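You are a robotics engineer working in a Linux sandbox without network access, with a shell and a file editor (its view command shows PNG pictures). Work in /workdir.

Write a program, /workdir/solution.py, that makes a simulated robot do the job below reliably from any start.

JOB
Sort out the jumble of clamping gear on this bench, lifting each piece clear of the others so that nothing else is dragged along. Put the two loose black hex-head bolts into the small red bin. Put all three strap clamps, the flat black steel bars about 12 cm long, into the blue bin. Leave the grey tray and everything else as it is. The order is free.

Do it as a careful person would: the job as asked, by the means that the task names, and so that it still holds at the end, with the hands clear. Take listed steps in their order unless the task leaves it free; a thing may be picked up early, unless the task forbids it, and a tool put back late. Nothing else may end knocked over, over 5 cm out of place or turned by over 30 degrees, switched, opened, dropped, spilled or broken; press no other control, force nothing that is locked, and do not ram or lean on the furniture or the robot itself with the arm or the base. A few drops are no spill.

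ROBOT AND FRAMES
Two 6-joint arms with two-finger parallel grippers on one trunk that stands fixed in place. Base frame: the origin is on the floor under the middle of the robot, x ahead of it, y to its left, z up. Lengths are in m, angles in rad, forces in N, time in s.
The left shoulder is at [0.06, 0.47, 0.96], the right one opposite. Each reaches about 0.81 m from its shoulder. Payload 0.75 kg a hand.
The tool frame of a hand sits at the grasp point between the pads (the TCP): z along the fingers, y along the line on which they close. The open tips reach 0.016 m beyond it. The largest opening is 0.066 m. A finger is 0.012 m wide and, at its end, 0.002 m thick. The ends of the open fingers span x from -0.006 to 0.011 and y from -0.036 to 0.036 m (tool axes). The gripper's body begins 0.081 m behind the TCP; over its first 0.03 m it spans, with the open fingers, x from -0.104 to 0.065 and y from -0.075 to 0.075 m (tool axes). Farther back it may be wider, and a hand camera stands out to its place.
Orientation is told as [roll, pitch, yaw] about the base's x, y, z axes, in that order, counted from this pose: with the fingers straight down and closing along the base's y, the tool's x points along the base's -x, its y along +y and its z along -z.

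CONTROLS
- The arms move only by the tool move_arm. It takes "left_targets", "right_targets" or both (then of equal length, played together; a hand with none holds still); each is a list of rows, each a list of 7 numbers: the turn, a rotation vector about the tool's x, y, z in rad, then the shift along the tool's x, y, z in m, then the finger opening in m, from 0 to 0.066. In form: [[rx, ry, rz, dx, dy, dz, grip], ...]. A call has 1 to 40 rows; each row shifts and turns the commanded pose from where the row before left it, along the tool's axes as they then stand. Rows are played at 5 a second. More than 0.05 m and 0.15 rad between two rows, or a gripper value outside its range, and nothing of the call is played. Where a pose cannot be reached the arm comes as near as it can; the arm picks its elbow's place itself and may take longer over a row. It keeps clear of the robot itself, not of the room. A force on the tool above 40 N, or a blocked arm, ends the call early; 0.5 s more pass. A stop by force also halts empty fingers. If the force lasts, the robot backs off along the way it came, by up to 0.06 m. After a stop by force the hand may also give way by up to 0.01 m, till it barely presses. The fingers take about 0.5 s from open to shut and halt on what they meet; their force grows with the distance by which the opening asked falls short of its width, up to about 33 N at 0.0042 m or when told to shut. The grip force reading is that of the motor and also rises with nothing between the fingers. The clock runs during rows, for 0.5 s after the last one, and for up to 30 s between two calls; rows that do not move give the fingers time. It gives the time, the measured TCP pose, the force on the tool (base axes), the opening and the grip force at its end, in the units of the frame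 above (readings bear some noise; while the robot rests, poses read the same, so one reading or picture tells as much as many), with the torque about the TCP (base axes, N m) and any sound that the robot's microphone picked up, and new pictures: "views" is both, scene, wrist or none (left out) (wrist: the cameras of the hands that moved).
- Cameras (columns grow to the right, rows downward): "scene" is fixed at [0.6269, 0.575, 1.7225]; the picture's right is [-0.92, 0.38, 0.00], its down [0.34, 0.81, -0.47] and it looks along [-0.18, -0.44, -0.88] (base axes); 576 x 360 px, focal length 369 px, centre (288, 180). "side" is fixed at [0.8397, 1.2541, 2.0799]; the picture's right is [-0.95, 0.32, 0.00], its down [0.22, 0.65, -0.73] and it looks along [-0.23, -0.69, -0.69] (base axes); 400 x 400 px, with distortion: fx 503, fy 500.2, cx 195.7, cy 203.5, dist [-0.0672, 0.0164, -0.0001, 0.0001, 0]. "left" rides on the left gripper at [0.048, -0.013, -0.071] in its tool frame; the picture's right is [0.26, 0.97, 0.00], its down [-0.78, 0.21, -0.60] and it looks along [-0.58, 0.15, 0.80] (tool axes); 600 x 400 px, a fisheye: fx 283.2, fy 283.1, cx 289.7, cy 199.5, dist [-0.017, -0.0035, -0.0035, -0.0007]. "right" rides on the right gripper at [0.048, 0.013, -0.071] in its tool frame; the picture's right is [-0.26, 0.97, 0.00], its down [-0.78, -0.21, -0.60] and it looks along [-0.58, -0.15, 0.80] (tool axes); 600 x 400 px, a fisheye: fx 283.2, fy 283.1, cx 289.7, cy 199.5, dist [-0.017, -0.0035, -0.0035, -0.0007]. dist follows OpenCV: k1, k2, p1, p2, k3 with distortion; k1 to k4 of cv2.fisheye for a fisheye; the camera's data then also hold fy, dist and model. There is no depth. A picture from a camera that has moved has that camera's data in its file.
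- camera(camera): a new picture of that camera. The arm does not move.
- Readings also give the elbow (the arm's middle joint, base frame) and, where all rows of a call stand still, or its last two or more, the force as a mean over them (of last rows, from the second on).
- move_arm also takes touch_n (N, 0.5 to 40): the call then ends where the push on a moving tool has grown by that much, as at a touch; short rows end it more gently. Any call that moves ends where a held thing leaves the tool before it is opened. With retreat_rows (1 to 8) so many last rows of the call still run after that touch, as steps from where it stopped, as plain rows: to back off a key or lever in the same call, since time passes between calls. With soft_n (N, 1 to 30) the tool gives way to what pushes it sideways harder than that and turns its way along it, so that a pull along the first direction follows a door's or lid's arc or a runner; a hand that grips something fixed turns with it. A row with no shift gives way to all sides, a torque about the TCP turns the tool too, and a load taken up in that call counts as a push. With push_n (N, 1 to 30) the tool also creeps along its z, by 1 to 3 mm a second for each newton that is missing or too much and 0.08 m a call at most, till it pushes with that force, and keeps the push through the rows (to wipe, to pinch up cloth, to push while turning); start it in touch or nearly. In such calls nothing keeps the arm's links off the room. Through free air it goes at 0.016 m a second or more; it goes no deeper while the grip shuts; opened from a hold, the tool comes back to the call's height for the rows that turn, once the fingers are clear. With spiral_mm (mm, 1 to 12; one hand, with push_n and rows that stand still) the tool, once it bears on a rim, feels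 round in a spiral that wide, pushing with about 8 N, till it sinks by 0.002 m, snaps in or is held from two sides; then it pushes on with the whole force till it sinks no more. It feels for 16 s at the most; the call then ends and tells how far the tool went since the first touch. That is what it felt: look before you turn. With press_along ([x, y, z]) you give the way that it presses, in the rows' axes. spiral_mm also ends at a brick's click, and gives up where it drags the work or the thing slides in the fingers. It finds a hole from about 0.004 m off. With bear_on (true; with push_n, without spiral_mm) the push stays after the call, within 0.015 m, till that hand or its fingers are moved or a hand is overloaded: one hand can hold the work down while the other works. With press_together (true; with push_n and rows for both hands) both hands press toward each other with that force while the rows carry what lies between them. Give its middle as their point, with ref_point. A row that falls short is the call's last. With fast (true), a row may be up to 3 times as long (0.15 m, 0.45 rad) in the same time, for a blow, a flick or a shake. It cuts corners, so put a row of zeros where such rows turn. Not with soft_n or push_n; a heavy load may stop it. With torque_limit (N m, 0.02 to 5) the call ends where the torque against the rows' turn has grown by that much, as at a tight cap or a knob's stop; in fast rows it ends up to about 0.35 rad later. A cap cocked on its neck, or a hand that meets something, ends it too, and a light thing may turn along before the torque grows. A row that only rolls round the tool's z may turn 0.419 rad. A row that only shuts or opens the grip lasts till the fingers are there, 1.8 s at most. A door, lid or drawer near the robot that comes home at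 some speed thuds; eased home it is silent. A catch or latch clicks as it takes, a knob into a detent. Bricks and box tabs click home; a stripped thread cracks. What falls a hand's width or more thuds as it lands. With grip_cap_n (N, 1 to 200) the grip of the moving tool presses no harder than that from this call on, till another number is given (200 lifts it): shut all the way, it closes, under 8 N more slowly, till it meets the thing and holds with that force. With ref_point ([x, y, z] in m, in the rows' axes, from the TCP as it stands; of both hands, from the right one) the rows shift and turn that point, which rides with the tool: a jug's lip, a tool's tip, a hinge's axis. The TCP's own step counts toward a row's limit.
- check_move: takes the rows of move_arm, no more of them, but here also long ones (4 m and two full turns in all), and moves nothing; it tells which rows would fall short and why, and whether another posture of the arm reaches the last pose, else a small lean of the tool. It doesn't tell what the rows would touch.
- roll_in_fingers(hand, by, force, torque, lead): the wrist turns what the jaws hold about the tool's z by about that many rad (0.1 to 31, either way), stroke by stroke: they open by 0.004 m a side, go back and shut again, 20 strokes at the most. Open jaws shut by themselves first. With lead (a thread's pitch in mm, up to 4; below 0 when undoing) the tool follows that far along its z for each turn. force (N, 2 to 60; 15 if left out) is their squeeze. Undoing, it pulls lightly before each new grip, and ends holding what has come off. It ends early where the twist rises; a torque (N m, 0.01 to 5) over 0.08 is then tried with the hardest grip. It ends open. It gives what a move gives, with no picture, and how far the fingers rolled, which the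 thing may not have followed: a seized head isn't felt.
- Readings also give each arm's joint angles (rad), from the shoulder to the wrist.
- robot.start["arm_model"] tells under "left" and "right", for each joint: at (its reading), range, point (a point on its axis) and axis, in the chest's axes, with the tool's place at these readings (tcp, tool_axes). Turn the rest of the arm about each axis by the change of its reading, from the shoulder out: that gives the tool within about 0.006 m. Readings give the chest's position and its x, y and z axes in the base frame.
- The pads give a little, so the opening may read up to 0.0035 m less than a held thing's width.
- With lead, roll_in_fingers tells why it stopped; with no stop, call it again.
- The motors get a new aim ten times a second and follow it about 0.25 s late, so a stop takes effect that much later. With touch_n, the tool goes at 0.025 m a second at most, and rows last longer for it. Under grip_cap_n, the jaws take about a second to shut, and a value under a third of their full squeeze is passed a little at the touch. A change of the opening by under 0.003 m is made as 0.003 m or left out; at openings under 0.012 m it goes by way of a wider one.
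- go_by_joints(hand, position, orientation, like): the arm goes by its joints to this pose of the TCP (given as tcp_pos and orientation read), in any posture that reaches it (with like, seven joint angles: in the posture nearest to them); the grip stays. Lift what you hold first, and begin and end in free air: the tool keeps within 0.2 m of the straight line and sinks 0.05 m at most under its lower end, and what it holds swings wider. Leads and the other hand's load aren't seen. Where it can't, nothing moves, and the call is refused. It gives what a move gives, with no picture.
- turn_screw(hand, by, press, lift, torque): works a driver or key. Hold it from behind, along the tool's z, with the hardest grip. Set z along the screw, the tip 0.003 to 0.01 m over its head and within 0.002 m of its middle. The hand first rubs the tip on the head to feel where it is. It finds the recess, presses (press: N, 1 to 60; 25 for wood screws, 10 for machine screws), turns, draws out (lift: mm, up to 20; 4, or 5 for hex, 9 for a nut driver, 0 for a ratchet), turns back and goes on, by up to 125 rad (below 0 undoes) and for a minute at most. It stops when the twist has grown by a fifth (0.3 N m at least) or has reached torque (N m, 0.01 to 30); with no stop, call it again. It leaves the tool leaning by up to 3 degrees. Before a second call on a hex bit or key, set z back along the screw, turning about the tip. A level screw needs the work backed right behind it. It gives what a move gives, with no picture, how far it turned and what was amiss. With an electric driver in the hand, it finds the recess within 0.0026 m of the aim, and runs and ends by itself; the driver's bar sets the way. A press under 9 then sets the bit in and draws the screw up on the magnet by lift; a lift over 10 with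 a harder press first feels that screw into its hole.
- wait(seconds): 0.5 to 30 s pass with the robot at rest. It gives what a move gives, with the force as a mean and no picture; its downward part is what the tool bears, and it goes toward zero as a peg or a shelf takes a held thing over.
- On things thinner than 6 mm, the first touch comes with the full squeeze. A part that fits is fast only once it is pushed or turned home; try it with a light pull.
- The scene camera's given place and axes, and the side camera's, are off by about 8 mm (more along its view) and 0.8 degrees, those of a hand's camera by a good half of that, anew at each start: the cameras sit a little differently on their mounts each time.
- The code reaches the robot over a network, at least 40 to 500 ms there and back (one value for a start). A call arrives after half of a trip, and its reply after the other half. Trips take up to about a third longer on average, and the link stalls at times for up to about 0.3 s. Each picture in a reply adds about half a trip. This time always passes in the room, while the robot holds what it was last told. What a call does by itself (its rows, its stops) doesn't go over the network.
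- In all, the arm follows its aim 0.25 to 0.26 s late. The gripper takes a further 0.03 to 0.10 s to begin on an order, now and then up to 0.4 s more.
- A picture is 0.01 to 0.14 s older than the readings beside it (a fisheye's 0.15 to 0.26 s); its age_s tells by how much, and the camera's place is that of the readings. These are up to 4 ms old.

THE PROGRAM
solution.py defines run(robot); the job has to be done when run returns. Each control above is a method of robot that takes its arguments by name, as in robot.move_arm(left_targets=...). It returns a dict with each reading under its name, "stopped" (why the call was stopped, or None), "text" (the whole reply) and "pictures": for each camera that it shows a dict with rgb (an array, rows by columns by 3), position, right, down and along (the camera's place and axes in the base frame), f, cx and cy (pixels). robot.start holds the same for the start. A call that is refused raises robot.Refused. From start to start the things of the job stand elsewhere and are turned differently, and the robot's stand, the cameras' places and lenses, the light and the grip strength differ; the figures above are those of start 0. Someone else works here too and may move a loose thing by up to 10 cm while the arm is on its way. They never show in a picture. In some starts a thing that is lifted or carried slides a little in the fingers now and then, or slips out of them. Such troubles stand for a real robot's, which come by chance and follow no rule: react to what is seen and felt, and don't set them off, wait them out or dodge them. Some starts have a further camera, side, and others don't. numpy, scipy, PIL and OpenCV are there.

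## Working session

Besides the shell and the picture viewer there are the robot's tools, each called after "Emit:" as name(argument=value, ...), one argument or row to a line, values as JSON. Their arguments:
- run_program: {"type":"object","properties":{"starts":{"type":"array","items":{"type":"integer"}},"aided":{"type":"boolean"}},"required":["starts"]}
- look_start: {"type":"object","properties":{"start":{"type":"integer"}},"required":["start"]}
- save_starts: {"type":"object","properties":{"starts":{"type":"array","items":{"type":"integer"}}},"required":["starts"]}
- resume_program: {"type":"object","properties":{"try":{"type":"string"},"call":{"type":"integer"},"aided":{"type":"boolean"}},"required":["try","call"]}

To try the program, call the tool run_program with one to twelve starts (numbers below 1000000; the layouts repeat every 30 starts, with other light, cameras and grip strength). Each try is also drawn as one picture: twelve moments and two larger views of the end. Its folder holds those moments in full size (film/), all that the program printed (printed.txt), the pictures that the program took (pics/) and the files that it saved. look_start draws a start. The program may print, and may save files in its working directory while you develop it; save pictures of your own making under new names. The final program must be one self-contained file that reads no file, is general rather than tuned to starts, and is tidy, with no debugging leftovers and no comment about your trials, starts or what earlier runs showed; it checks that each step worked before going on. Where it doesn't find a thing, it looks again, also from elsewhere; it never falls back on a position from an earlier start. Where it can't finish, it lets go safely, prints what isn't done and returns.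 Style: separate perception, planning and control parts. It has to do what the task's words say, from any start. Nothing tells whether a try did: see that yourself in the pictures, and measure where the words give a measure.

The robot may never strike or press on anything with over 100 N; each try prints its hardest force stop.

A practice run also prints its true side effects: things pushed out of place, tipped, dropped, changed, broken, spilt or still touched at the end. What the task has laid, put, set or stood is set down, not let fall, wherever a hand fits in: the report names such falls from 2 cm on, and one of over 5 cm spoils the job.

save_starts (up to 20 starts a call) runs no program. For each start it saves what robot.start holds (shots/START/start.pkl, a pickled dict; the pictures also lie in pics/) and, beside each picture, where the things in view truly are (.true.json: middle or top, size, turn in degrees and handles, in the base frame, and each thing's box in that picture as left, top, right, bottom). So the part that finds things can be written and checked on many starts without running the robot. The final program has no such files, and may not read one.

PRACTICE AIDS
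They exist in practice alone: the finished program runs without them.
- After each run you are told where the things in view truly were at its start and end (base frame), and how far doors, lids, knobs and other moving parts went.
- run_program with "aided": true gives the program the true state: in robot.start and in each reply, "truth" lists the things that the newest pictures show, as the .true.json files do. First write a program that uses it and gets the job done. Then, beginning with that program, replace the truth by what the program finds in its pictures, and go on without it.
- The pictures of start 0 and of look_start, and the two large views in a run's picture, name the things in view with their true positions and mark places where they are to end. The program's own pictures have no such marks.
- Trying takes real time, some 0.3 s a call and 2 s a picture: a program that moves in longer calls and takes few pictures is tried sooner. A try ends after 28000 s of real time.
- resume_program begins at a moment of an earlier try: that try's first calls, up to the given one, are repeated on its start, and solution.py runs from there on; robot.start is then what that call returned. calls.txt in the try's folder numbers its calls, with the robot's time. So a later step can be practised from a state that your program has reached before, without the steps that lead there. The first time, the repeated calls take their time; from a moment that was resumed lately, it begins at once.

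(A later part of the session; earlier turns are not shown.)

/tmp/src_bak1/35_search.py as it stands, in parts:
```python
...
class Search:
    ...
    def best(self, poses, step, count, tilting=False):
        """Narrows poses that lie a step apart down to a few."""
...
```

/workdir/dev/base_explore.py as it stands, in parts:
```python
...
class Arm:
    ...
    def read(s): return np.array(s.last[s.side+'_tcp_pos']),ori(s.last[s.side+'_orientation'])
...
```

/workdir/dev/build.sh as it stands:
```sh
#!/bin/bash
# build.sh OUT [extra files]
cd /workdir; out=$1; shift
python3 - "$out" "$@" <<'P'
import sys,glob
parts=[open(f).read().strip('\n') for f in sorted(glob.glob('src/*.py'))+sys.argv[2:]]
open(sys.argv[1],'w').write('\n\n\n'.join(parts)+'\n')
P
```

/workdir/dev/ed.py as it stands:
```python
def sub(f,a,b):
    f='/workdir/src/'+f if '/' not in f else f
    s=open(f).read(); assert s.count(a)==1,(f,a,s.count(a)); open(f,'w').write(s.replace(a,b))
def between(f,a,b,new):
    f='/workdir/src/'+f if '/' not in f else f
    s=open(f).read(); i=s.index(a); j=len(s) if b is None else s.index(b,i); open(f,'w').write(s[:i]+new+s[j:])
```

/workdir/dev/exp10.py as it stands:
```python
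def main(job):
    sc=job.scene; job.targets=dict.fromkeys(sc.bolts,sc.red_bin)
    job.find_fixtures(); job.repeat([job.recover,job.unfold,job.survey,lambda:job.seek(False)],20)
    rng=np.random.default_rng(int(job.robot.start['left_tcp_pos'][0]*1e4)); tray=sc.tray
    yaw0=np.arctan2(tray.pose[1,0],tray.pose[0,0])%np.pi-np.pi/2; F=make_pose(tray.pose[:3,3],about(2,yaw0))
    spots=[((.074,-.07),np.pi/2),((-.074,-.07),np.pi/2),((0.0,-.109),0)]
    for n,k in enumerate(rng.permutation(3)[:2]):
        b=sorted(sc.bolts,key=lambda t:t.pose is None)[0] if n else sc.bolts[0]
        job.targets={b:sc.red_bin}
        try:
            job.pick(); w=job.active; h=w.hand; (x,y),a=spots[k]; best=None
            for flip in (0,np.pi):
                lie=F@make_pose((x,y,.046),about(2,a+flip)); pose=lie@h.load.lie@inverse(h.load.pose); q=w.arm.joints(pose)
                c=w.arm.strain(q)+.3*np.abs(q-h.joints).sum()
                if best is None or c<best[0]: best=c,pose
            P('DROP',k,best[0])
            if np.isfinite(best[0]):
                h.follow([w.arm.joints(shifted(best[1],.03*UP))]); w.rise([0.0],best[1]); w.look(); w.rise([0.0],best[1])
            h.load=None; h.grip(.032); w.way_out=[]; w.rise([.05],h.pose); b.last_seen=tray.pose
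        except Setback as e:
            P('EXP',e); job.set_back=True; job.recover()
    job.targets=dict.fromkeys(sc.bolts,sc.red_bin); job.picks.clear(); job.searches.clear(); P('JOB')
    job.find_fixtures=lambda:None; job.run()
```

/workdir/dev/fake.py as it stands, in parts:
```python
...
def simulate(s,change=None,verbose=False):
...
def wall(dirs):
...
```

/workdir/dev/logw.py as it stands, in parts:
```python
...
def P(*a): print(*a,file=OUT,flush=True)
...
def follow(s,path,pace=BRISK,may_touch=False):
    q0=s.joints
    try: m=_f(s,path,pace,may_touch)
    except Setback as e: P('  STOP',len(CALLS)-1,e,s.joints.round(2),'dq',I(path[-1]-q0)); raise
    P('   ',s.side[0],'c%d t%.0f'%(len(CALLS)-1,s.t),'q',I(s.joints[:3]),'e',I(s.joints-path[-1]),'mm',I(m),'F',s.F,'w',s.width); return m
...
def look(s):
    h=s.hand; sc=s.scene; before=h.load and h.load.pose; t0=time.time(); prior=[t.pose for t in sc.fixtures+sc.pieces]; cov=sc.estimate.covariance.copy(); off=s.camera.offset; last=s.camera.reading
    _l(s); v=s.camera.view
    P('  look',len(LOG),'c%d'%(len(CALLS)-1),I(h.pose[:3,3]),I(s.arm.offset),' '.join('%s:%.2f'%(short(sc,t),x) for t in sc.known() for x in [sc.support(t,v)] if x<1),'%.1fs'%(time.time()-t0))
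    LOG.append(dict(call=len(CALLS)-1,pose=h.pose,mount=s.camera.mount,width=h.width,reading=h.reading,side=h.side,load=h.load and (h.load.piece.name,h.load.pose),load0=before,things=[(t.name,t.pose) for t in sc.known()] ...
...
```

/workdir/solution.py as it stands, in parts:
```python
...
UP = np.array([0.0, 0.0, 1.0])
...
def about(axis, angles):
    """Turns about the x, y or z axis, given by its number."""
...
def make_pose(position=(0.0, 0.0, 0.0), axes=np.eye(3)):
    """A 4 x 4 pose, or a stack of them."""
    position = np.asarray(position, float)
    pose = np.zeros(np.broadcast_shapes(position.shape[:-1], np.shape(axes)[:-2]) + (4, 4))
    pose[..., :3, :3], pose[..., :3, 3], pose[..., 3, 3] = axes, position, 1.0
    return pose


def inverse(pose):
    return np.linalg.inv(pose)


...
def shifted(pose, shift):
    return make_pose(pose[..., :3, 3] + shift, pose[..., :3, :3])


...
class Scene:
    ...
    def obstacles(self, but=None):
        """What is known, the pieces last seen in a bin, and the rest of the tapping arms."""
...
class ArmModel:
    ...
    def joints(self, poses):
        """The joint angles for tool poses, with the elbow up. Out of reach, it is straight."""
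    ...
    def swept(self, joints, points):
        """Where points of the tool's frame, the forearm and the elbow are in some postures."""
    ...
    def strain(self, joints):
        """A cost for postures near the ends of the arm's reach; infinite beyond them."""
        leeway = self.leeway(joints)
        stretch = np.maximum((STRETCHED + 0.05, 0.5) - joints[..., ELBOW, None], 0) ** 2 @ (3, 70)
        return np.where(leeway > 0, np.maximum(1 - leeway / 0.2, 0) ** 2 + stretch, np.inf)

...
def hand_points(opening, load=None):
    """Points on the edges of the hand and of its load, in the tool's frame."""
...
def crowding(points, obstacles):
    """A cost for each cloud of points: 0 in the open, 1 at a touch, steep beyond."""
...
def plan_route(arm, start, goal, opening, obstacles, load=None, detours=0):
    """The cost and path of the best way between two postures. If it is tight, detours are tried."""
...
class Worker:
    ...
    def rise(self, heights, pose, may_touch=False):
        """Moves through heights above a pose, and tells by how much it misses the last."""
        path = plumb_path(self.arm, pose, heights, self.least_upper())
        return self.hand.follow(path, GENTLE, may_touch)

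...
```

```bash
cd /workdir/dev && export OMP_NUM_THREADS=1; for s in 26 20; do python3 -c "
from fake import *
simulate($s,wall([(1,0),(1,0),(1,-1)]),True)" | tail -15 | head -9; done
```

```text
   right 7 [ 447 -264  881] [ 531  678 1313  -74 1246  126] 50
take [ 468 -115  790] [0.392 0.198] [23 14]
   right 61 [ 458 -111  878] [  926   968   897  -553  1332 -1896] 23
   right 8 [ 459 -104  834] [  932  1058   882  -563  1272 -1851] 37
   right 7 [ 458 -111  795] [  926  1096   948  -584  1181 -1795] 48
   right 9 [ 453 -105  845] [  941  1022   912  -561  1281 -1847] 49
   right 15 [ 410 -164  906] [  941   710  1264  -561  1281 -1847] 4
   right 47 [ 462 -305  884] [ 486  710 1264 -187 1342 -216] 29
   right 10 [ 462 -305  827] [ 486  799 1320 -195 1201 -187] 50
   right 2 [ 414 -235  798] [ 587  707 1591  -26  837   83] 50
   right 7 [ 414 -235  881] [ 587  549 1522  -23 1063   77] 44
take [ 502 -115  790] [0.412 0.388] [23 14]
   right 73 [ 500 -113  879] [  882  1098   681  -623  1461 -2116] 14
   right 5 [503 -97 835] [  896  1228   577  -623  1448 -2090] 11
   right 6 [ 500 -113  796] [  882  1219   731  -641  1323 -2014] 50
   right 9 [ 494 -107  846] [  896  1141   710  -626  1411 -2063] 50
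   right 78 [ 433 -276  886] [ 449  709 1268   47 1443   77] 7
   right 10 [ 433 -276  829] [ 449  798 1323   48 1299   70] 50
```

```bash
cd /workdir && PYTHONPATH=dev python3 - <<'E'
from ed import *
F='/workdir/dev/exp10.py'
between(F,"            for flip in","            h.load=None","""            for flip,roll,pitch in itertools.product((0,np.pi),(-.35,0,.35),(-.3,0,.3)):
                lie=F@make_pose((x,y,.046+.02*abs(pitch)),about(2,a+flip)@about(1,pitch)@about(0,roll)); pose=lie@h.load.lie@inverse(h.load.pose); q=w.arm.joints(pose)
                c=w.arm.strain(q)+.1*np.abs(q-h.joints).sum()+3*abs(pitch)+crowding(w.arm.swept(w.arm.joints(shifted(pose,.025*UP)),hand_points(.03)),[sc.beam])
                if c<8:
                    rc,route=plan_route(w.arm,h.joints,w.arm.joints(shifted(pose,.025*UP)),h.width,sc.obstacles(),h.load); c+=rc
                    if best is None or c<best[0]: best=c,pose,route
            P('DROP',k,best and best[0])
            if best and best[0]<8:
                h.follow(best[2]); w.look(); w.rise([0.0],best[1])
""")
sub(F,"w.rise([.05],h.pose)","w.rise([.025],h.pose)")
E
dev/build.sh solution.py dev/logw.py dev/exp10.py && python3 -c "import ast;ast.parse(open('solution.py').read())"
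```

```text
(no output)
```

Emit:
run_program(
  starts=[11,20,14],
  aided=true,
)

```text
start 11: the program ran to its end; ended at 251 s after 80 calls; force stops 0; side effects: none; picture: runs/028_start11/film.png
truly, at the start (base frame, m): long hex bolt middle [0.375, -0.085, 0.791], turned -120.0 degrees; reject bin middle [0.391, -0.307, 0.806], turned 173.0 degrees; long hex bolt middle [0.438, -0.08, 0.791], turned -70.0 degrees; strap clamp middle [0.424, 0.097, 0.799], turned 180.0 degrees; parts bin middle [0.55, 0.361, 0.812], turned 165.0 degrees; strap clamp middle [0.375, 0.024, 0.799], turned -90.0 degrees; strap clamp middle [0.438, 0.024, 0.799], turned -90.0 degrees; first bench front tapping arm lower bar middle [0.293, 0.0, 1.335], turned to -0.0 degrees (shut 9.0, open -56.0); first bench front tapping arm gas spring rod middle [0.454, -0.016, 1.283], turned to -0.0 degrees (shut -80.0, open 80.0); first bench front tapping arm elbow middle [0.509, -0.105, 1.24], turned to -0.0 degrees (shut -64.0, open 236.0); first bench front tapping arm gas spring middle [0.363, 0.029, 1.385], slid to -0.0 (shut -0.12, open 0.12); report tray middle [0.405, -0.01, 0.793], turned -90.0 degrees; first bench front tapping arm upper bar middle [0.297, -0.001, 1.431], turned to -0.0 degrees (shut -61.0, open 14.0); first bench front tapping arm housing middle [0.657, 0.145, 1.095], turned to 0.0 degrees (shut -110.0, open 110.0); empty tap holder middle [-0.01, 0.149, 1.273], turned 180.0 degrees; empty tap holder middle [0.395, 0.39, 0.813], turned 180.0 degrees
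truly, at the end (base frame, m): long hex bolt middle [0.388, -0.318, 0.79], turned 14.0 degrees; reject bin middle [0.39, -0.305, 0.806], turned 172.0 degrees; long hex bolt middle [0.394, -0.28, 0.791], turned 164.0 degrees; strap clamp middle [0.424, 0.097, 0.799], turned 180.0 degrees; parts bin middle [0.55, 0.361, 0.812], turned 165.0 degrees; strap clamp middle [0.375, 0.024, 0.799], turned -90.0 degrees; strap clamp middle [0.438, 0.024, 0.799], turned -90.0 degrees; empty tap holder middle [0.395, 0.39, 0.813], turned 180.0 degrees; setting block middle [0.625, -0.34, 0.802], turned -132.0 degrees; shop rag middle [0.617, -0.209, 0.789], its own corners [[0.656, -0.14, 0.787], [0.57, -0.193, 0.777], [0.645, -0.281, 0.777], [0.561, -0.198, 0.777]], 40% lying open; first bench rear tapping arm housing middle [0.62, -0.57, 1.095], turned to 0.0 degrees (shut -110.0, open 110.0); adjustable wrench middle [0.737, -0.177, 0.784], turned -140.0 degrees; first bench right drawer middle [0.45, -0.216, 0.602], slid to 0.0 (shut 0.0, open 0.38); first bench front tapping arm housing middle [0.657, 0.145, 1.095], turned to 0.0 degrees (shut -110.0, open 110.0); report tray middle [0.405, -0.01, 0.793], turned -90.0 degrees; first bench rear tapping arm power switch middle [0.717, -0.45, 1.19], turned to 0.0 degrees (shut 0.0, open 90.0)
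truly, parts that move: first bench front tapping arm lower bar turns from 9 (shut) to -56 (open) degrees: -0 at the start, -0 to -0 on the way, -0 at the end; first bench front tapping arm gas spring rod turns from -80 (shut) to 80 (open) degrees: -0 at the start, -0 to -0 on the way, -0 at the end; first bench front tapping arm elbow turns from -64 (shut) to 236 (open) degrees: -0 at the start, -0 to -0 on the way, -0 at the end; first bench front tapping arm gas spring slides from -120 (shut) to 120 (open) mm: -0 at the start, -0 to -0 on the way, -0 at the end; first bench front tapping arm upper bar turns from -61 (shut) to 14 (open) degrees: -0 at the start, -0 to -0 on the way, -0 at the end; first bench front tapping arm housing turns from -110 (shut) to 110 (open) degrees: 0 at the start, 0 to 0 on the way, 0 at the end; first bench rear tapping arm housing turns from -110 (shut) to 110 (open) degrees: 0 at the start, 0 to 0 on the way, 0 at the end; first bench rear tapping arm power switch turns from 0 (shut) to 90 (open) degrees: 0 at the start, 0 to 0 on the way, 0 at the end

start 20: the program ran to its end; ended at 243 s after 83 calls; force stops 0; side effects: none; picture: runs/028_start20/film.png
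truly, at the start (base frame, m): long hex bolt middle [0.425, -0.085, 0.791], turned -120.0 degrees; reject bin middle [0.417, -0.258, 0.806], turned 19.0 degrees; long hex bolt middle [0.488, -0.08, 0.791], turned -70.0 degrees; strap clamp middle [0.474, 0.097, 0.799], turned 180.0 degrees; parts bin middle [0.588, 0.293, 0.812], turned -3.0 degrees; strap clamp middle [0.425, 0.024, 0.799], turned -90.0 degrees; strap clamp middle [0.488, 0.024, 0.799], turned -90.0 degrees; report tray middle [0.455, -0.01, 0.793], turned -90.0 degrees; first bench front tapping arm elbow middle [0.559, -0.105, 1.24], turned to -0.0 degrees (shut -64.0, open 236.0); first bench front tapping arm gas spring rod middle [0.504, -0.016, 1.283], turned to -0.0 degrees (shut -80.0, open 80.0); first bench front tapping arm lower bar middle [0.343, 0.0, 1.335], turned to -0.0 degrees (shut 9.0, open -56.0); empty tap holder middle [0.445, 0.39, 0.813], turned 180.0 degrees; empty tap holder middle [0.04, 0.149, 1.273], turned -180.0 degrees; first bench front tapping arm chuck middle [0.04, 0.149, 1.31], turned to -0.0 degrees (shut 0.0, open 360.0); first bench front tapping arm gas spring middle [0.413, 0.029, 1.385], slid to -0.0 (shut -0.12, open 0.12); first bench front tapping arm housing middle [0.707, 0.145, 1.095], turned to 0.0 degrees (shut -110.0, open 110.0)
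truly, at the end (base frame, m): long hex bolt middle [0.421, -0.271, 0.791], turned -160.0 degrees; reject bin middle [0.416, -0.256, 0.806], turned 18.0 degrees; long hex bolt middle [0.41, -0.232, 0.791], turned 180.0 degrees; strap clamp middle [0.474, 0.097, 0.799], turned 180.0 degrees; parts bin middle [0.588, 0.293, 0.812], turned -3.0 degrees; strap clamp middle [0.425, 0.024, 0.799], turned -90.0 degrees; strap clamp middle [0.488, 0.024, 0.799], turned -90.0 degrees; empty tap holder middle [0.445, 0.39, 0.813], turned 180.0 degrees; setting block middle [0.675, -0.34, 0.802], turned -132.0 degrees; first bench rear tapping arm housing middle [0.67, -0.57, 1.095], turned to 0.0 degrees (shut -110.0, open 110.0); shop rag middle [0.667, -0.209, 0.789], its own corners [[0.706, -0.14, 0.787], [0.62, -0.192, 0.777], [0.695, -0.28, 0.777], [0.611, -0.197, 0.777]], 40% lying open; first bench right drawer middle [0.5, -0.216, 0.602], slid to 0.0 (shut 0.0, open 0.38); first bench left drawer middle [0.5, 0.216, 0.602], slid to 0.0 (shut 0.0, open 0.38); first bench front tapping arm housing middle [0.707, 0.145, 1.095], turned to 0.0 degrees (shut -110.0, open 110.0); first bench rear tapping arm power switch middle [0.768, -0.449, 1.19], turned to 0.0 degrees (shut 0.0, open 90.0); adjustable wrench middle [0.787, -0.177, 0.784], turned -140.0 degrees
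truly, parts that move: first bench front tapping arm elbow turns from -64 (shut) to 236 (open) degrees: -0 at the start, -0 to -0 on the way, -0 at the end; first bench front tapping arm gas spring rod turns from -80 (shut) to 80 (open) degrees: -0 at the start, -0 to -0 on the way, -0 at the end; first bench front tapping arm lower bar turns from 9 (shut) to -56 (open) degrees: -0 at the start, -0 to -0 on the way, -0 at the end; first bench front tapping arm chuck turns from 0 (shut) to 360 (open) degrees: -0 at the start, -0 to -0 on the way, -0 at the end; first bench front tapping arm gas spring slides from -120 (shut) to 120 (open) mm: -0 at the start, -0 to -0 on the way, -0 at the end; first bench front tapping arm housing turns from -110 (shut) to 110 (open) degrees: 0 at the start, 0 to 0 on the way, 0 at the end; first bench rear tapping arm housing turns from -110 (shut) to 110 (open) degrees: 0 at the start, 0 to 0 on the way, 0 at the end; first bench left drawer slides from 0 (shut) to 380 (open) mm: 0 at the start, 0 to 0 on the way, 0 at the end

start 14: the program ran to its end; ended at 253 s after 83 calls; force stops 0; side effects: none; picture: runs/028_start14/film.png
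truly, at the start (base frame, m): long hex bolt middle [0.375, -0.035, 0.791], turned -120.0 degrees; reject bin middle [0.356, -0.281, 0.806], turned -71.0 degrees; long hex bolt middle [0.438, -0.03, 0.791], turned -70.0 degrees; strap clamp middle [0.424, 0.147, 0.799], turned 180.0 degrees; parts bin middle [0.566, 0.305, 0.812], turned 98.0 degrees; strap clamp middle [0.375, 0.074, 0.799], turned -90.0 degrees; strap clamp middle [0.438, 0.074, 0.799], turned -90.0 degrees; first bench front tapping arm elbow middle [0.509, -0.055, 1.24], turned to -0.0 degrees (shut -64.0, open 236.0); report tray middle [0.405, 0.04, 0.793], turned -90.0 degrees; first bench front tapping arm housing middle [0.657, 0.195, 1.095], turned to 0.0 degrees (shut -110.0, open 110.0); first bench front tapping arm gas spring rod middle [0.454, 0.034, 1.283], turned to -0.0 degrees (shut -80.0, open 80.0); first bench front tapping arm lower bar middle [0.293, 0.05, 1.335], turned to -0.0 degrees (shut 9.0, open -56.0); empty tap holder middle [0.395, 0.44, 0.813], turned 180.0 degrees; first bench front tapping arm gas spring middle [0.363, 0.079, 1.385], slid to -0.0 (shut -0.12, open 0.12); shop rag middle [0.617, -0.159, 0.789], its own corners [[0.656, -0.09, 0.787], [0.57, -0.142, 0.777], [0.645, -0.23, 0.777], [0.561, -0.147, 0.777]], 40% lying open; shop rag middle [0.617, 0.049, 0.787], its own corners [[0.665, 0.082, 0.777], [0.585, 0.039, 0.777], [0.52, 0.01, 0.777], [0.692, 0.0, 0.777]], 49% lying open
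truly, at the end (base frame, m): long hex bolt middle [0.381, -0.271, 0.79], turned 105.0 degrees; reject bin middle [0.356, -0.281, 0.806], turned -71.0 degrees; long hex bolt middle [0.335, -0.289, 0.791], turned -52.0 degrees; strap clamp middle [0.424, 0.147, 0.799], turned 180.0 degrees; parts bin middle [0.566, 0.305, 0.812], turned 98.0 degrees; strap clamp middle [0.375, 0.074, 0.799], turned -90.0 degrees; strap clamp middle [0.438, 0.074, 0.799], turned -90.0 degrees; empty tap holder middle [0.395, 0.44, 0.813], turned 180.0 degrees; setting block middle [0.625, -0.29, 0.802], turned -132.0 degrees; first bench rear tapping arm housing middle [0.62, -0.52, 1.095], turned to 0.0 degrees (shut -110.0, open 110.0); shop rag middle [0.617, -0.159, 0.789], its own corners [[0.656, -0.09, 0.787], [0.57, -0.142, 0.777], [0.645, -0.23, 0.777], [0.561, -0.147, 0.777]], 40% lying open; first bench front tapping arm housing middle [0.657, 0.195, 1.095], turned to 0.0 degrees (shut -110.0, open 110.0); first bench rear tapping arm power switch middle [0.718, -0.399, 1.19], turned to 0.0 degrees (shut 0.0, open 90.0); first bench front tapping arm power switch middle [0.733, 0.33, 1.19], turned to 0.0 degrees (shut 0.0, open 90.0); adjustable wrench middle [0.737, -0.127, 0.784], turned -140.0 degrees; report tray middle [0.405, 0.04, 0.793], turned -90.0 degrees
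truly, parts that move: first bench front tapping arm elbow turns from -64 (shut) to 236 (open) degrees: -0 at the start, -0 to -0 on the way, -0 at the end; first bench front tapping arm housing turns from -110 (shut) to 110 (open) degrees: 0 at the start, 0 to 0 on the way, 0 at the end; first bench front tapping arm gas spring rod turns from -80 (shut) to 80 (open) degrees: -0 at the start, -0 to -0 on the way, -0 at the end; first bench front tapping arm lower bar turns from 9 (shut) to -56 (open) degrees: -0 at the start, -0 to -0 on the way, -0 at the end; first bench front tapping arm gas spring slides from -120 (shut) to 120 (open) mm: -0 at the start, -0 to -0 on the way, -0 at the end; first bench rear tapping arm housing turns from -110 (shut) to 110 (open) degrees: 0 at the start, 0 to 0 on the way, 0 at the end; first bench rear tapping arm power switch turns from 0 (shut) to 90 (open) degrees: 0 at the start, 0 to 0 on the way, 0 at the end; first bench left drawer slides from 0 (shut) to 380 (open) mm: 0 at the start, 0 to 0 on the way, 0 at the end
```

```bash
cd /workdir; rm -rf dev/src_028; cp -r src dev/src_028; for s in 11 20 14; do grep 'DROP\|TAKE\|JOB\|SETB' runs/028_start$s/out.txt; echo; done; dev/build.sh solution.py; awk 'length>100' solution.py; wc -l solution.py; grep -n 'truth\|pickle\|open(\|print(' solution.py; cat src/30_view.py src/35_search.py
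```

```text
TAKE b3 [376 -80 790] -120 cost 2.3 [27 14  0] lean [ 0.03 -0.2 ]
DROP 0 3.406748066285284
TAKE b4 [434 -74 790] -70 cost 2.4 [27 14  0] lean [0.18 0.39]
DROP 2 1.396899304884164
JOB
TAKE b3 [ 402 -113  790] -174 cost 3.7 [23 14  0] lean [0.19 0.2 ]
TAKE b4 [472 -71 790] 89 cost 4.0 [23 14  0] lean [ 0.08 -0.39]

TAKE b3 [487 -69 790] -71 cost 2.4 [27 14  0] lean [0.18 0.39]
DROP 2 1.3768919110422453
TAKE b4 [430 -74 790] -119 cost 2.5 [27 14  0] lean [0.18 0.39]
DROP 0 2.777251127744594
JOB
TAKE b4 [ 462 -109  790] -162 cost 4.3 [23 14  0] lean [0.08 0.39]
TAKE b3 [528 -75 790] -88 cost 4.6 [23 14  0] lean [-0.08 -0.39]

TAKE b3 [437 -22 790] -70 cost 2.4 [27 14  0] lean [0.18 0.39]
DROP 0 2.3655435329636365
TAKE b4 [379 -28 790] -119 cost 1.8 [27 14  0] lean [ 0.29 -0.2 ]
DROP 2 1.5359190190076255
JOB
TAKE b3 [404 -62 790] -174 cost 4.3 [23 14  0] lean [0.37 0.39]
TAKE b4 [478 -28 790] -88 cost 4.4 [23 14  0] lean [0.18 0.39]

2336 solution.py
2323:                print(f"Setback: {setback}")
2332:            print(f"Not done: a {piece.name} is not seen in the {self.targets[piece].name}.")
# --------------------------------------------------------------------------------------
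# Perception: pictures and edges
# --------------------------------------------------------------------------------------

DIRECTIONS = 12
FISHEYE_RADIUS = 298
END_ON = 0.94  # an edge that points at the eye more than this tells nothing


def sample(image, pixels):
    """The image's values at an array of (column, row) places."""
    flat = np.clip(pixels.reshape(-1, 2), -1e4, 1e4).astype(np.float32)
    padded = np.concatenate([flat, np.zeros((1024 - len(flat) % 1024, 2), np.float32)])
    values = cv2.remap(image, padded.reshape(-1, 1024, 2), None, cv2.INTER_LINEAR,
                       borderMode=cv2.BORDER_REPLICATE)
    values = values.reshape(len(padded), *image.shape[2:])[:len(flat)]
    return values.reshape(pixels.shape[:-1] + image.shape[2:])


def colour_layers(rgb):
    """Brightness, blueness and redness as logarithms, so that contrast ignores exposure."""
    r, g, b = cv2.split(cv2.GaussianBlur(np.asarray(rgb, np.float32), (0, 0), 0.7) + 12)
    colour = np.dstack([np.log(2 * b / (r + g)), np.log(2 * r / (g + b))]) * 0.7
    return np.dstack([np.log((r + g + b) / 3), cv2.GaussianBlur(colour, (0, 0), 0.7)])


def tints_of(layers):
    """Measures of colour by which things stand out. Black steel is dark, or brown where lit."""
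    brightness, blueness, redness = cv2.split(layers)
    coolness = cv2.GaussianBlur(blueness - redness, (0, 0), 1.2)
    return {"light": brightness, "dark": -brightness, "blue": 1.4 * blueness, "red": 1.4 * redness,
            "cool": coolness, "steel": -brightness - 5 * np.minimum(np.abs(coolness + 0.27), 0.38)}


def grain_of(layers, area):
    """For each pixel, the slope of the layers that mere noise gives."""
    level = np.exp(cv2.blur(layers[..., 0], (5, 5)))
    slopes = cv2.blur(np.gradient(layers, axis=1), (1, 3))
    return np.percentile((np.linalg.norm(slopes, axis=2) * level)[area], 35) / level


def edge_distances(layers, grain, blur):
    """For each direction, how many pixels it is to an edge whose normal lies that way."""
    smooth = cv2.GaussianBlur(layers, (0, 0), blur)
    dx, dy = (cv2.Sobel(smooth, cv2.CV_32F, i, 1 - i) / 8 for i in (1, 0))
    strongest, gain = (dx ** 2 + dy ** 2).argmax(2)[..., None], 100 / np.maximum(grain, 0.01)
    dx, dy = (np.take_along_axis(d, strongest, 2)[..., 0] * gain for d in (dx, dy))
    edges = cv2.Canny(dx.astype(np.int16), dy.astype(np.int16), 130, 300, L2gradient=True) > 0
    way, maps = np.arctan2(dy, dx) / np.pi * DIRECTIONS, []
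    for k in range(DIRECTIONS):
        off = np.abs((way - k + DIRECTIONS / 2) % DIRECTIONS - DIRECTIONS / 2)
        blank = ~(edges & (off < 1.1))
        maps.append(cv2.distanceTransform(blank.astype(np.uint8), cv2.DIST_L2, 3))
    return np.minimum(maps, 100.0)


class View:
    """One picture and its lens. Points are given in the camera's frame."""

    def __init__(self, picture):
        self.rgb = np.asarray(picture["rgb"], np.uint8)
        axes = np.array([picture["right"], picture["down"], picture["along"]], float).T
        self.given_pose = make_pose(picture["position"], Rotation.from_matrix(axes).as_matrix())
        self.pose = self.given_pose
        self.focal = np.array([picture["f"], picture.get("fy", picture["f"])])
        self.centre = np.array([picture["cx"], picture["cy"]])
        self.fisheye = picture.get("model") == "fisheye"
        self.dist = np.asarray(picture.get("dist", np.zeros(5)), float)
        rows, columns = self.rgb.shape[:2]
        self.grid = np.dstack(np.meshgrid(np.arange(columns), np.arange(rows)))
        self.lens_area = np.zeros((rows, columns), bool)
        self.lens_area[3:-3, 3:-3] = True
        if self.fisheye:
            self.lens_area &= np.linalg.norm(self.grid - self.centre, axis=2) < FISHEYE_RADIUS
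        self.clear = self.lens_area
        self.layers = colour_layers(self.rgb)
        self.grain = grain_of(self.layers, self.lens_area)
        self.edge_distances = edge_distances(self.layers, self.grain, 0.9 if self.fisheye else 0.4)
        self.tints = tints_of(self.layers)

    def pixels(self, points):
        k = self.dist
        if self.fisheye:
            off_axis = np.hypot(points[..., :1], points[..., 1:2]) + 1e-12
            angle = np.minimum(np.arctan2(off_axis, points[..., 2:]), 1.4)
            s = angle ** 2
            bent = angle * (1 + s * (k[0] + s * (k[1] + s * (k[2] + s * k[3]))))
            return points[..., :2] * (bent / off_axis) * self.focal + self.centre
        plane = points[..., :2] / np.maximum(points[..., 2:], 1e-3)
        s = np.minimum((plane ** 2).sum(-1, keepdims=True), 1.0)
        return plane * (1 + s * (k[0] + s * (k[1] + s * k[4]))) * self.focal + self.centre

    def cells(self, pixels):
        rows, columns = self.clear.shape
        return (np.clip(pixels[..., 1] + 0.5, 0, rows - 1).astype(int),
                np.clip(pixels[..., 0] + 0.5, 0, columns - 1).astype(int))

    def shows(self, pixels):
        return self.clear[self.cells(pixels)]

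    def cover(self, solids, pose, margin=0):
        """The pixels that solids cover, their pose being given in the camera's frame."""
        mask = np.zeros(self.clear.shape, np.uint8)
        steps = np.linspace(0, 1, 8, endpoint=False)[:, None]
        for solid in solids:
            faces = carry(pose, solid.corners)[solid.hull.simplices][:, :, None]
            rims = self.pixels(faces + (np.roll(faces, -1, 1) - faces) * steps)
            for rim in np.clip(rims, -3000, 3000).round().astype(np.int32):
                cv2.fillPoly(mask, [rim.reshape(-1, 2)], 1)
        disc = cv2.getStructuringElement(cv2.MORPH_ELLIPSE, (2 * margin + 1,) * 2)
        return cv2.dilate(mask, disc) > 0

    def without(self, things):
        """The same view with the pixels of some things left out."""
        view = copy.copy(self)
        for thing in things:
            pose = inverse(self.pose) @ thing.pose
            view.clear = view.clear & ~self.cover(thing.shape.solids, pose, 2)
        return view

    def lines(self, points, tangents):
        """The pixels of edge points, and the edges' normals there."""
        pixels = self.pixels(points)
        return pixels, unit(self.pixels(points + 1e-3 * tangents) - pixels)[..., ::-1] * (-1, 1)

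    def edge_gaps(self, pixels, normals):
        """How far it is from each pixel to an edge with that normal, and whether it is in view."""
        way = np.round(np.arctan2(normals[..., 1], normals[..., 0]) / np.pi * DIRECTIONS)
        cells = self.cells(pixels)
        return self.edge_distances[(way.astype(int) % DIRECTIONS, *cells)], self.clear[cells]


class Outline:
    """The edge points of a shape that a view shows, given what stands in the way."""

    def __init__(self, view, shape, pose, others=()):
        self.view, self.tint, self.play = view, shape.tint, shape.play
        eye = view.pose[:3, 3]
        sight = unit(shape.points - carry(inverse(pose), eye[None]))
        slants = [(face * sight).sum(1) for face in shape.faces]
        first, second = slants[0] < 0, slants[1] < 0
        border = first != second
        kept = border | (shape.sharp & (np.maximum(*slants) < -0.12))
        kept &= np.abs((shape.tangents * sight).sum(1)) < END_ON
        points, facing = carry(pose, shape.points), kept.sum()
        kept &= view.shows(view.pixels(carry(inverse(view.pose), points)))
        for other, at, grown in [(shape, pose, -7e-4)] + [(o.shape, o.pose, 1e-3) for o in others]:
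            index = np.flatnonzero(kept)
            local = carry(inverse(at), np.vstack([eye, points[index]]))
            for solid in other.solids:
                kept[index[solid.hides(local[0], local[1:], grown)]] = False
        self.points, self.border = points[kept], border[kept]
        self.lengthwise = shape.lengthwise[kept]
        self.tinted = self.border & (shape.polarity[kept] > 0)
        self.share_in_view = kept.sum() / max(facing, 1)
        self.tangents = shape.tangents[kept] @ pose[:3, :3].T
        outward = (shape.faces[0] + shape.faces[1])[kept] @ pose[:3, :3].T
        across = unit(np.cross(self.tangents, self.points - eye))
        self.across = across * np.where((across * outward).sum(1, keepdims=True) < 0, -1, 1)

    def match(self, reach):
        """Pairs each point with an edge of the picture some `reach` pixels from it at most."""
        view = self.view
        to_camera = inverse(view.pose)
        here, ahead, beside = (view.pixels(carry(to_camera, self.points + 1e-4 * step))
                               for step in (0.0, self.tangents, self.across))
        along = unit(ahead - here)
        normal = along[:, ::-1] * [1, -1]
        scale = ((beside - here) * normal).sum(1) / 1e-4
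        normal *= np.sign(scale)[:, None]
        self.pixels, self.normal, self.scale = here, normal, np.abs(scale) + 1e-9

        steps = np.arange(-int(2.5 * reach) - 3, int(2.5 * reach) + 4)
        places = (here[:, None, None] + normal[:, None, None] * steps[:, None, None]
                  + along[:, None, None] * np.array([-1.5, 0, 1.5])[:, None])
        profile = sample(view.layers, places).mean(2)
        strength = np.linalg.norm(profile[:, :-2] - profile[:, 2:], axis=2) / 2
        left, mid, right = strength[:, :-2], strength[:, 1:-1], strength[:, 2:]
        faint = np.maximum(sample(view.grain, here)[:, None] * 3, 0.012)
        peak = (mid >= left) & (mid > right) & (mid > faint)
        quality = peak * mid / (mid + 0.04)
        if self.tint in view.tints:
            tint = sample(view.tints[self.tint], places).mean(2)
            expected = tint[:, 1:-3] - tint[:, 3:-1] > 0.5 * mid
            quality *= np.where(expected | ~self.tinted[:, None], 1.0, 0.3)
        sharpness = np.maximum(2 * mid - left - right, 1e-9)
        offsets = steps[2:-2] + peak * 0.5 * (right - left) / sharpness
        best = np.arange(len(here)), (quality * bell(offsets, reach)).argmax(1)
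        self.offsets, self.quality = offsets[best], quality[best]
        self.weights = (self.quality / (1 + (self.offsets / reach) ** 2) ** 2
                        / ((0.8 * reach / self.scale) ** 2 + 0.001 ** 2))
        return self

    def equations(self, origin):
        """How each point crosses its edge as the shape is nudged about origin."""
        return np.hstack([self.across, np.cross(self.points - origin, self.across)])

    def hits(self):
        """For each point, from 0 to 1, how well the picture bears it out."""
        near = bell(self.offsets, 0.9 + self.play * self.scale)
        return near * np.minimum(self.quality / 0.45, 1.0)


def support(outlines, unseen):
    """From 0 to 1, how well pictures bear a shape out. Its sides and its ends count alike."""
    hits, lengthwise, border = np.hstack([(o.hits(), o.lengthwise, o.border) for o in outlines])
    weights = np.array([lengthwise, 1 - lengthwise]) * (0.4 + 0.6 * border)
    return np.mean((weights @ hits + 3 * unseen) / (weights.sum(1) + 3))


def fit_pose(views, shape, pose, spread, others=(), reaches=(5, 3, 2, 1.5, 1.5)):
    """Pulls one shape onto the pictures' edges; spread is its doubt in the six ways to move."""
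    start = pose
    stiffness = np.diag(np.asarray(spread, float) ** -2)
    for reach in reaches:
        firmness, pull = stiffness, -stiffness @ twist_between(start, pose)
        for view in views:
            outline = Outline(view, shape, pose, others).match(reach)
            rows = outline.equations(pose[:3, 3])
            weighted = rows.T * outline.weights
            firmness = firmness + weighted @ rows
            pull += weighted @ (outline.offsets / outline.scale)
        pose = nudged(pose, np.linalg.solve(firmness, pull))
    return pose
# --------------------------------------------------------------------------------------
# Perception: searching pictures for a shape
# --------------------------------------------------------------------------------------

WORK_AREA = make_pose((0.53, 0.0, BENCH_TOP))
WORK_HALF = (0.33, 0.55)


def tint_map(view, tint, pixels_per_metre):
    """For each pixel, from 0 to 1, how well its colour suits a shape."""
    tints = view.tints
    vivid = np.maximum(tints["blue"], tints["red"])
    if tint == "steel":
        window = np.ones((int(0.07 * pixels_per_metre) | 1,) * 2, np.uint8)
        darkness = cv2.morphologyEx(tints[tint], cv2.MORPH_TOPHAT, window)
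        return darkness * np.clip(6 - 10 * vivid, 0, 2.5)
    if tint == "light":
        lightness = tints[tint] - np.median(tints[tint][view.lens_area])
        return 0.6 + lightness / 0.4 - 5 * (vivid - 0.15).clip(0)
    if tint == "grey":
        window = (int(0.25 * pixels_per_metre) | 1,) * 2
        coolness = np.where(vivid < 0.25, tints["cool"], np.median(tints["cool"]))
        measure = 0.3 + (coolness - cv2.blur(coolness, window)) / 0.06
    else:
        measure = (tints[tint] - 0.3) / 0.28
    return np.clip(measure, 0, 1)


def resting_poses(shape, spots, slant):
    """Every way in which a shape can rest at the spots, in turns that move its ends by a step."""
    yaws = np.arange(*shape.yaw_range, shape.step / shape.radius)
    places = make_pose(spots[:, None] * (1, 1, 0) + BENCH_TOP * UP, about(2, yaws))
    lies = make_pose(axes=about(1, slant)) @ shape.lies
    lies[:, 2, 3] += lowest(shape.lies, shape.corners) - lowest(lies, shape.corners)
    poses = (places[:, :, None] @ lies).reshape(-1, 4, 4)
    ends = carry(poses, shape.ends)
    return poses[(np.abs(ends[..., :2] - WORK_AREA[:2, 3]) < np.add(WORK_HALF, 0.2)).all((1, 2))]


def spots_around(pose, half, step):
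    xs, ys = (np.linspace(-h, h, int(2 * h / step) + 2) for h in half)
    ys, xs, zs = combinations(ys, xs, [0.0])
    return carry(pose, np.c_[xs, ys, zs])


def overlaps(shape, pose, thing):
    """Whether a shape would reach into a thing. Only a piece can lie inside a container."""
    pose = inverse(thing.pose) @ pose
    if shape.rank == PIECE:
        inner = np.linspace(0, shape.corners - 0.004 * np.sign(shape.corners), 25).reshape(-1, 3)
        return thing.shape.distance(carry(pose, inner), 0.001).min() < 0
    return (shape.rank == thing.shape.rank
            and thing.shape.envelope.distance(carry(pose, shape.points)).min() < -0.015)


class Search:
    """Finds the pose at which a shape agrees best with some views, among known things."""

    def __init__(self, views, shape, near, others):
        self.shape, self.others = shape, others
        covering = [thing for thing in others if thing.shape.rank <= shape.rank]
        self.views = [view.without(covering) for view in views]
        self.scales = [view.focal[0] / np.linalg.norm(view.pose[:3, 3] - near) for view in views]
        self.tints = [tint_map(view, shape.tint, scale) for view, scale in zip(views, self.scales)]
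        self.random = np.random.default_rng(0)
        self.order = self.random.permutation(len(shape.points))

    def colour_scores(self, poses):
        points, total, count = carry(poses, self.shape.core), 0.4, 1.0
        for view, tint in zip(self.views, self.tints):
            cells = view.cells(view.pixels(carry(inverse(view.pose), points.reshape(-1, 3))))
            shown = view.clear[cells].reshape(len(poses), -1)
            total += np.clip(tint[cells].reshape(shown.shape), 0, shown).sum(1)
            count += shown.sum(1)
        return total / count

    def outlines(self, view, poses, chosen):
        """Which of the chosen edge points show at each pose, and where in the picture.

        sides tells whether an edge's normal points out of the shape (1), into it (-1) or neither.
        """
        shape = self.shape
        points, tangents = shape.points[chosen], shape.tangents[chosen]
        eyes = np.einsum("ni,nij->nj", view.pose[:3, 3] - poses[:, :3, 3], poses[:, :3, :3])
        first, second = (eyes @ face[chosen].T > (face[chosen] * points).sum(1)
                         for face in shape.faces)
        kept = (first != second) | (first & shape.sharp[chosen])
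        kept &= np.abs(unit(eyes) @ tangents.T) < END_ON
        to_camera = inverse(view.pose) @ poses
        turned = tangents @ to_camera[:, :3, :3].swapaxes(1, 2)
        pixels, normals = view.lines(carry(to_camera, points)[kept], turned[kept])
        sides = ((first * 1.0 - second) * shape.polarity[chosen])[kept]
        return kept, pixels, normals, sides

    def outline_scores(self, poses, tolerance, samples=130):
        """How near edges lie to the outlines, and how well the colour falls off across them."""
        chosen, sums = self.order[:samples], np.zeros((4, 2 * len(poses)))
        groups = 2 * np.arange(len(poses))[:, None] + self.shape.lengthwise[chosen]
        for view, tint, scale in zip(self.views, self.tints, self.scales):
            kept, pixels, normals, sides = self.outlines(view, poses, chosen)
            gaps, shown = view.edge_gaps(pixels, normals)
            width = max(tolerance * scale, 1.2)
            outward = normals * sides[:, None] * (width + 1.5)
            blurred = cv2.blur(tint, (int(width),) * 2)
            fall = blurred[view.cells(pixels - outward)] - blurred[view.cells(pixels + outward)]
            counts = np.where(shown, 1.0, 0.2)
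            terms = (shown * bell(gaps, width), shown * fall.clip(-0.5, 1),
                     counts, counts * sides ** 2)
            sums += [np.bincount(groups[kept], term, sums.shape[1]) for term in terms]
        return (sums[:2] / (sums[2:] + 2)).reshape(2, -1, 2).mean(2)

    def distinct(self, poses, scores, count):
        """The best poses, leaving out those that are much like a better one."""
        order = np.argsort(-scores)[:2500]
        marks, kept = carry(poses[order], np.array([self.shape.low, self.shape.high])), []
        while len(order) and len(kept) < count:
            kept.append(order[0])
            apart = np.abs(marks - marks[0]).max((1, 2)) > 1.2 * self.shape.step
            order, marks = order[apart], marks[apart]
        return poses[kept]

    def rough_scores(self, poses, tolerance, samples):
        return np.concatenate([
            self.outline_scores(part, tolerance, samples).sum(0) * (0.4 + self.colour_scores(part))
            for part in np.array_split(poses, len(poses) // 3000 + 1)])

    def narrow_down(self, poses, count, tilting):
        """From poses that lie a step apart to a few that fit closely."""
        colours, step = self.colour_scores(poses), self.shape.step
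        poses = poses[np.argsort(-colours)[:(colours > 0.5).sum() + 1]]
        if len(poses) > 8000:
            poses = poses[np.argsort(self.rough_scores(poses, 0.6 * step, 45))[-5000:]]
        angle = 0.8 / self.shape.radius
        scatter = np.array([1, 1, 1, angle, angle, angle] if tilting else [1, 1, 0, 0, 0, angle])
        for share, surplus in ((0.6, 10), (0.35, 4), (0.2, 2), (0.13, 1), (0.1, 1)):
            scores = self.rough_scores(poses, share * step, int(110 / share))
            best = self.distinct(poses, scores, surplus * count)
            twists = self.random.normal(size=(len(best), 35, 6)) * scatter * 0.7 * share * step
            poses = np.concatenate([best, nudged(best[:, None], twists).reshape(-1, 4, 4)])
        return best

    def judge(self, pose):
        """How well the views bear a pose out, and the largest share of the shape that one shows."""
        outlines = [Outline(view, self.shape, pose, self.others).match(1.5) for view in self.views]
        edges, contrast = self.outline_scores(pose[None], 0.001 + self.shape.play)[:, 0]
        score = 0.5 * support(outlines, 0.3) + 0.25 * edges + 0.25 * contrast
        score *= min(0.4 + self.colour_scores(pose[None])[0], 1)
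        return score, max(outline.share_in_view for outline in outlines)

    def candidates(self, spots, tilting=False, slant=0.0):
        """Scores and poses at which the shape may rest near the spots, best first."""
        shape, found = self.shape, []
        spread = (spread_of if tilting else level_spread)(0.004, 0.06)
        reaches = (4, 2.5, 1.5) if all(view.fisheye for view in self.views) else (2.5, 2, 1.5)
        for pose in self.narrow_down(resting_poses(shape, spots, slant), 8, tilting):
            pose = fit_pose(self.views, shape, pose, spread, self.others, reaches)
            score, share = self.judge(pose)
            if share > 0.35 and not any(overlaps(shape, pose, other) for other in self.others):
                found.append((score, pose))
        return sorted(found, key=lambda candidate: -candidate[0])


def find_in_fingers(view, shape, pose, down):
    """Where a held piece has slid or swung to. All is given in the tool's frame."""
    down, sideways = unit(down * (1, 0, 1)), (0, 1, 0)

    def unlikeliness(poses):
        ways = carry(poses, shape.ends) - carry(pose, shape.ends)
        return 4 * np.linalg.norm(ways, axis=-1).mean(-1) + 20 * (-ways.mean(-2) @ down).clip(0)

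    *slides, swings = combinations(np.linspace(0, 0.018, 10), np.linspace(-0.006, 0.006, 5),
                                   (-0.001, 0, 0.001), np.linspace(-0.5, 0.5, 17))
    pivots = GRIP_POINT + np.transpose(slides) @ [down, np.cross(down, sideways), sideways]
    poses = make_pose(pivots, about(1, swings)) @ make_pose(-GRIP_POINT) @ pose
    scores = Search([view], shape, pose[:3, 3], []).outline_scores(poses, 0.001, 260)[0]
    guesses = [pose, *poses[np.argsort(unlikeliness(poses) - scores)[:40:5]]]
    spread = (0.003, 0.001, 0.003, 0.02, 0.04, 0.02)
    fits = [fit_pose([view], shape, guess, spread, reaches=(4, 2, 1.5)) for guess in guesses]
    supports = [support([Outline(view, shape, fit).match(1.5)], 0.3) for fit in fits]
    return fits[np.argmax(supports - unlikeliness(np.array(fits)))]
```

```bash
cd /workdir && dev/build.sh solution.py && cp solution.py dev/safe_029.py; md5sum solution.py
```

```text
a292287f45f93f6d7572e62fb5f187ac  solution.py
```

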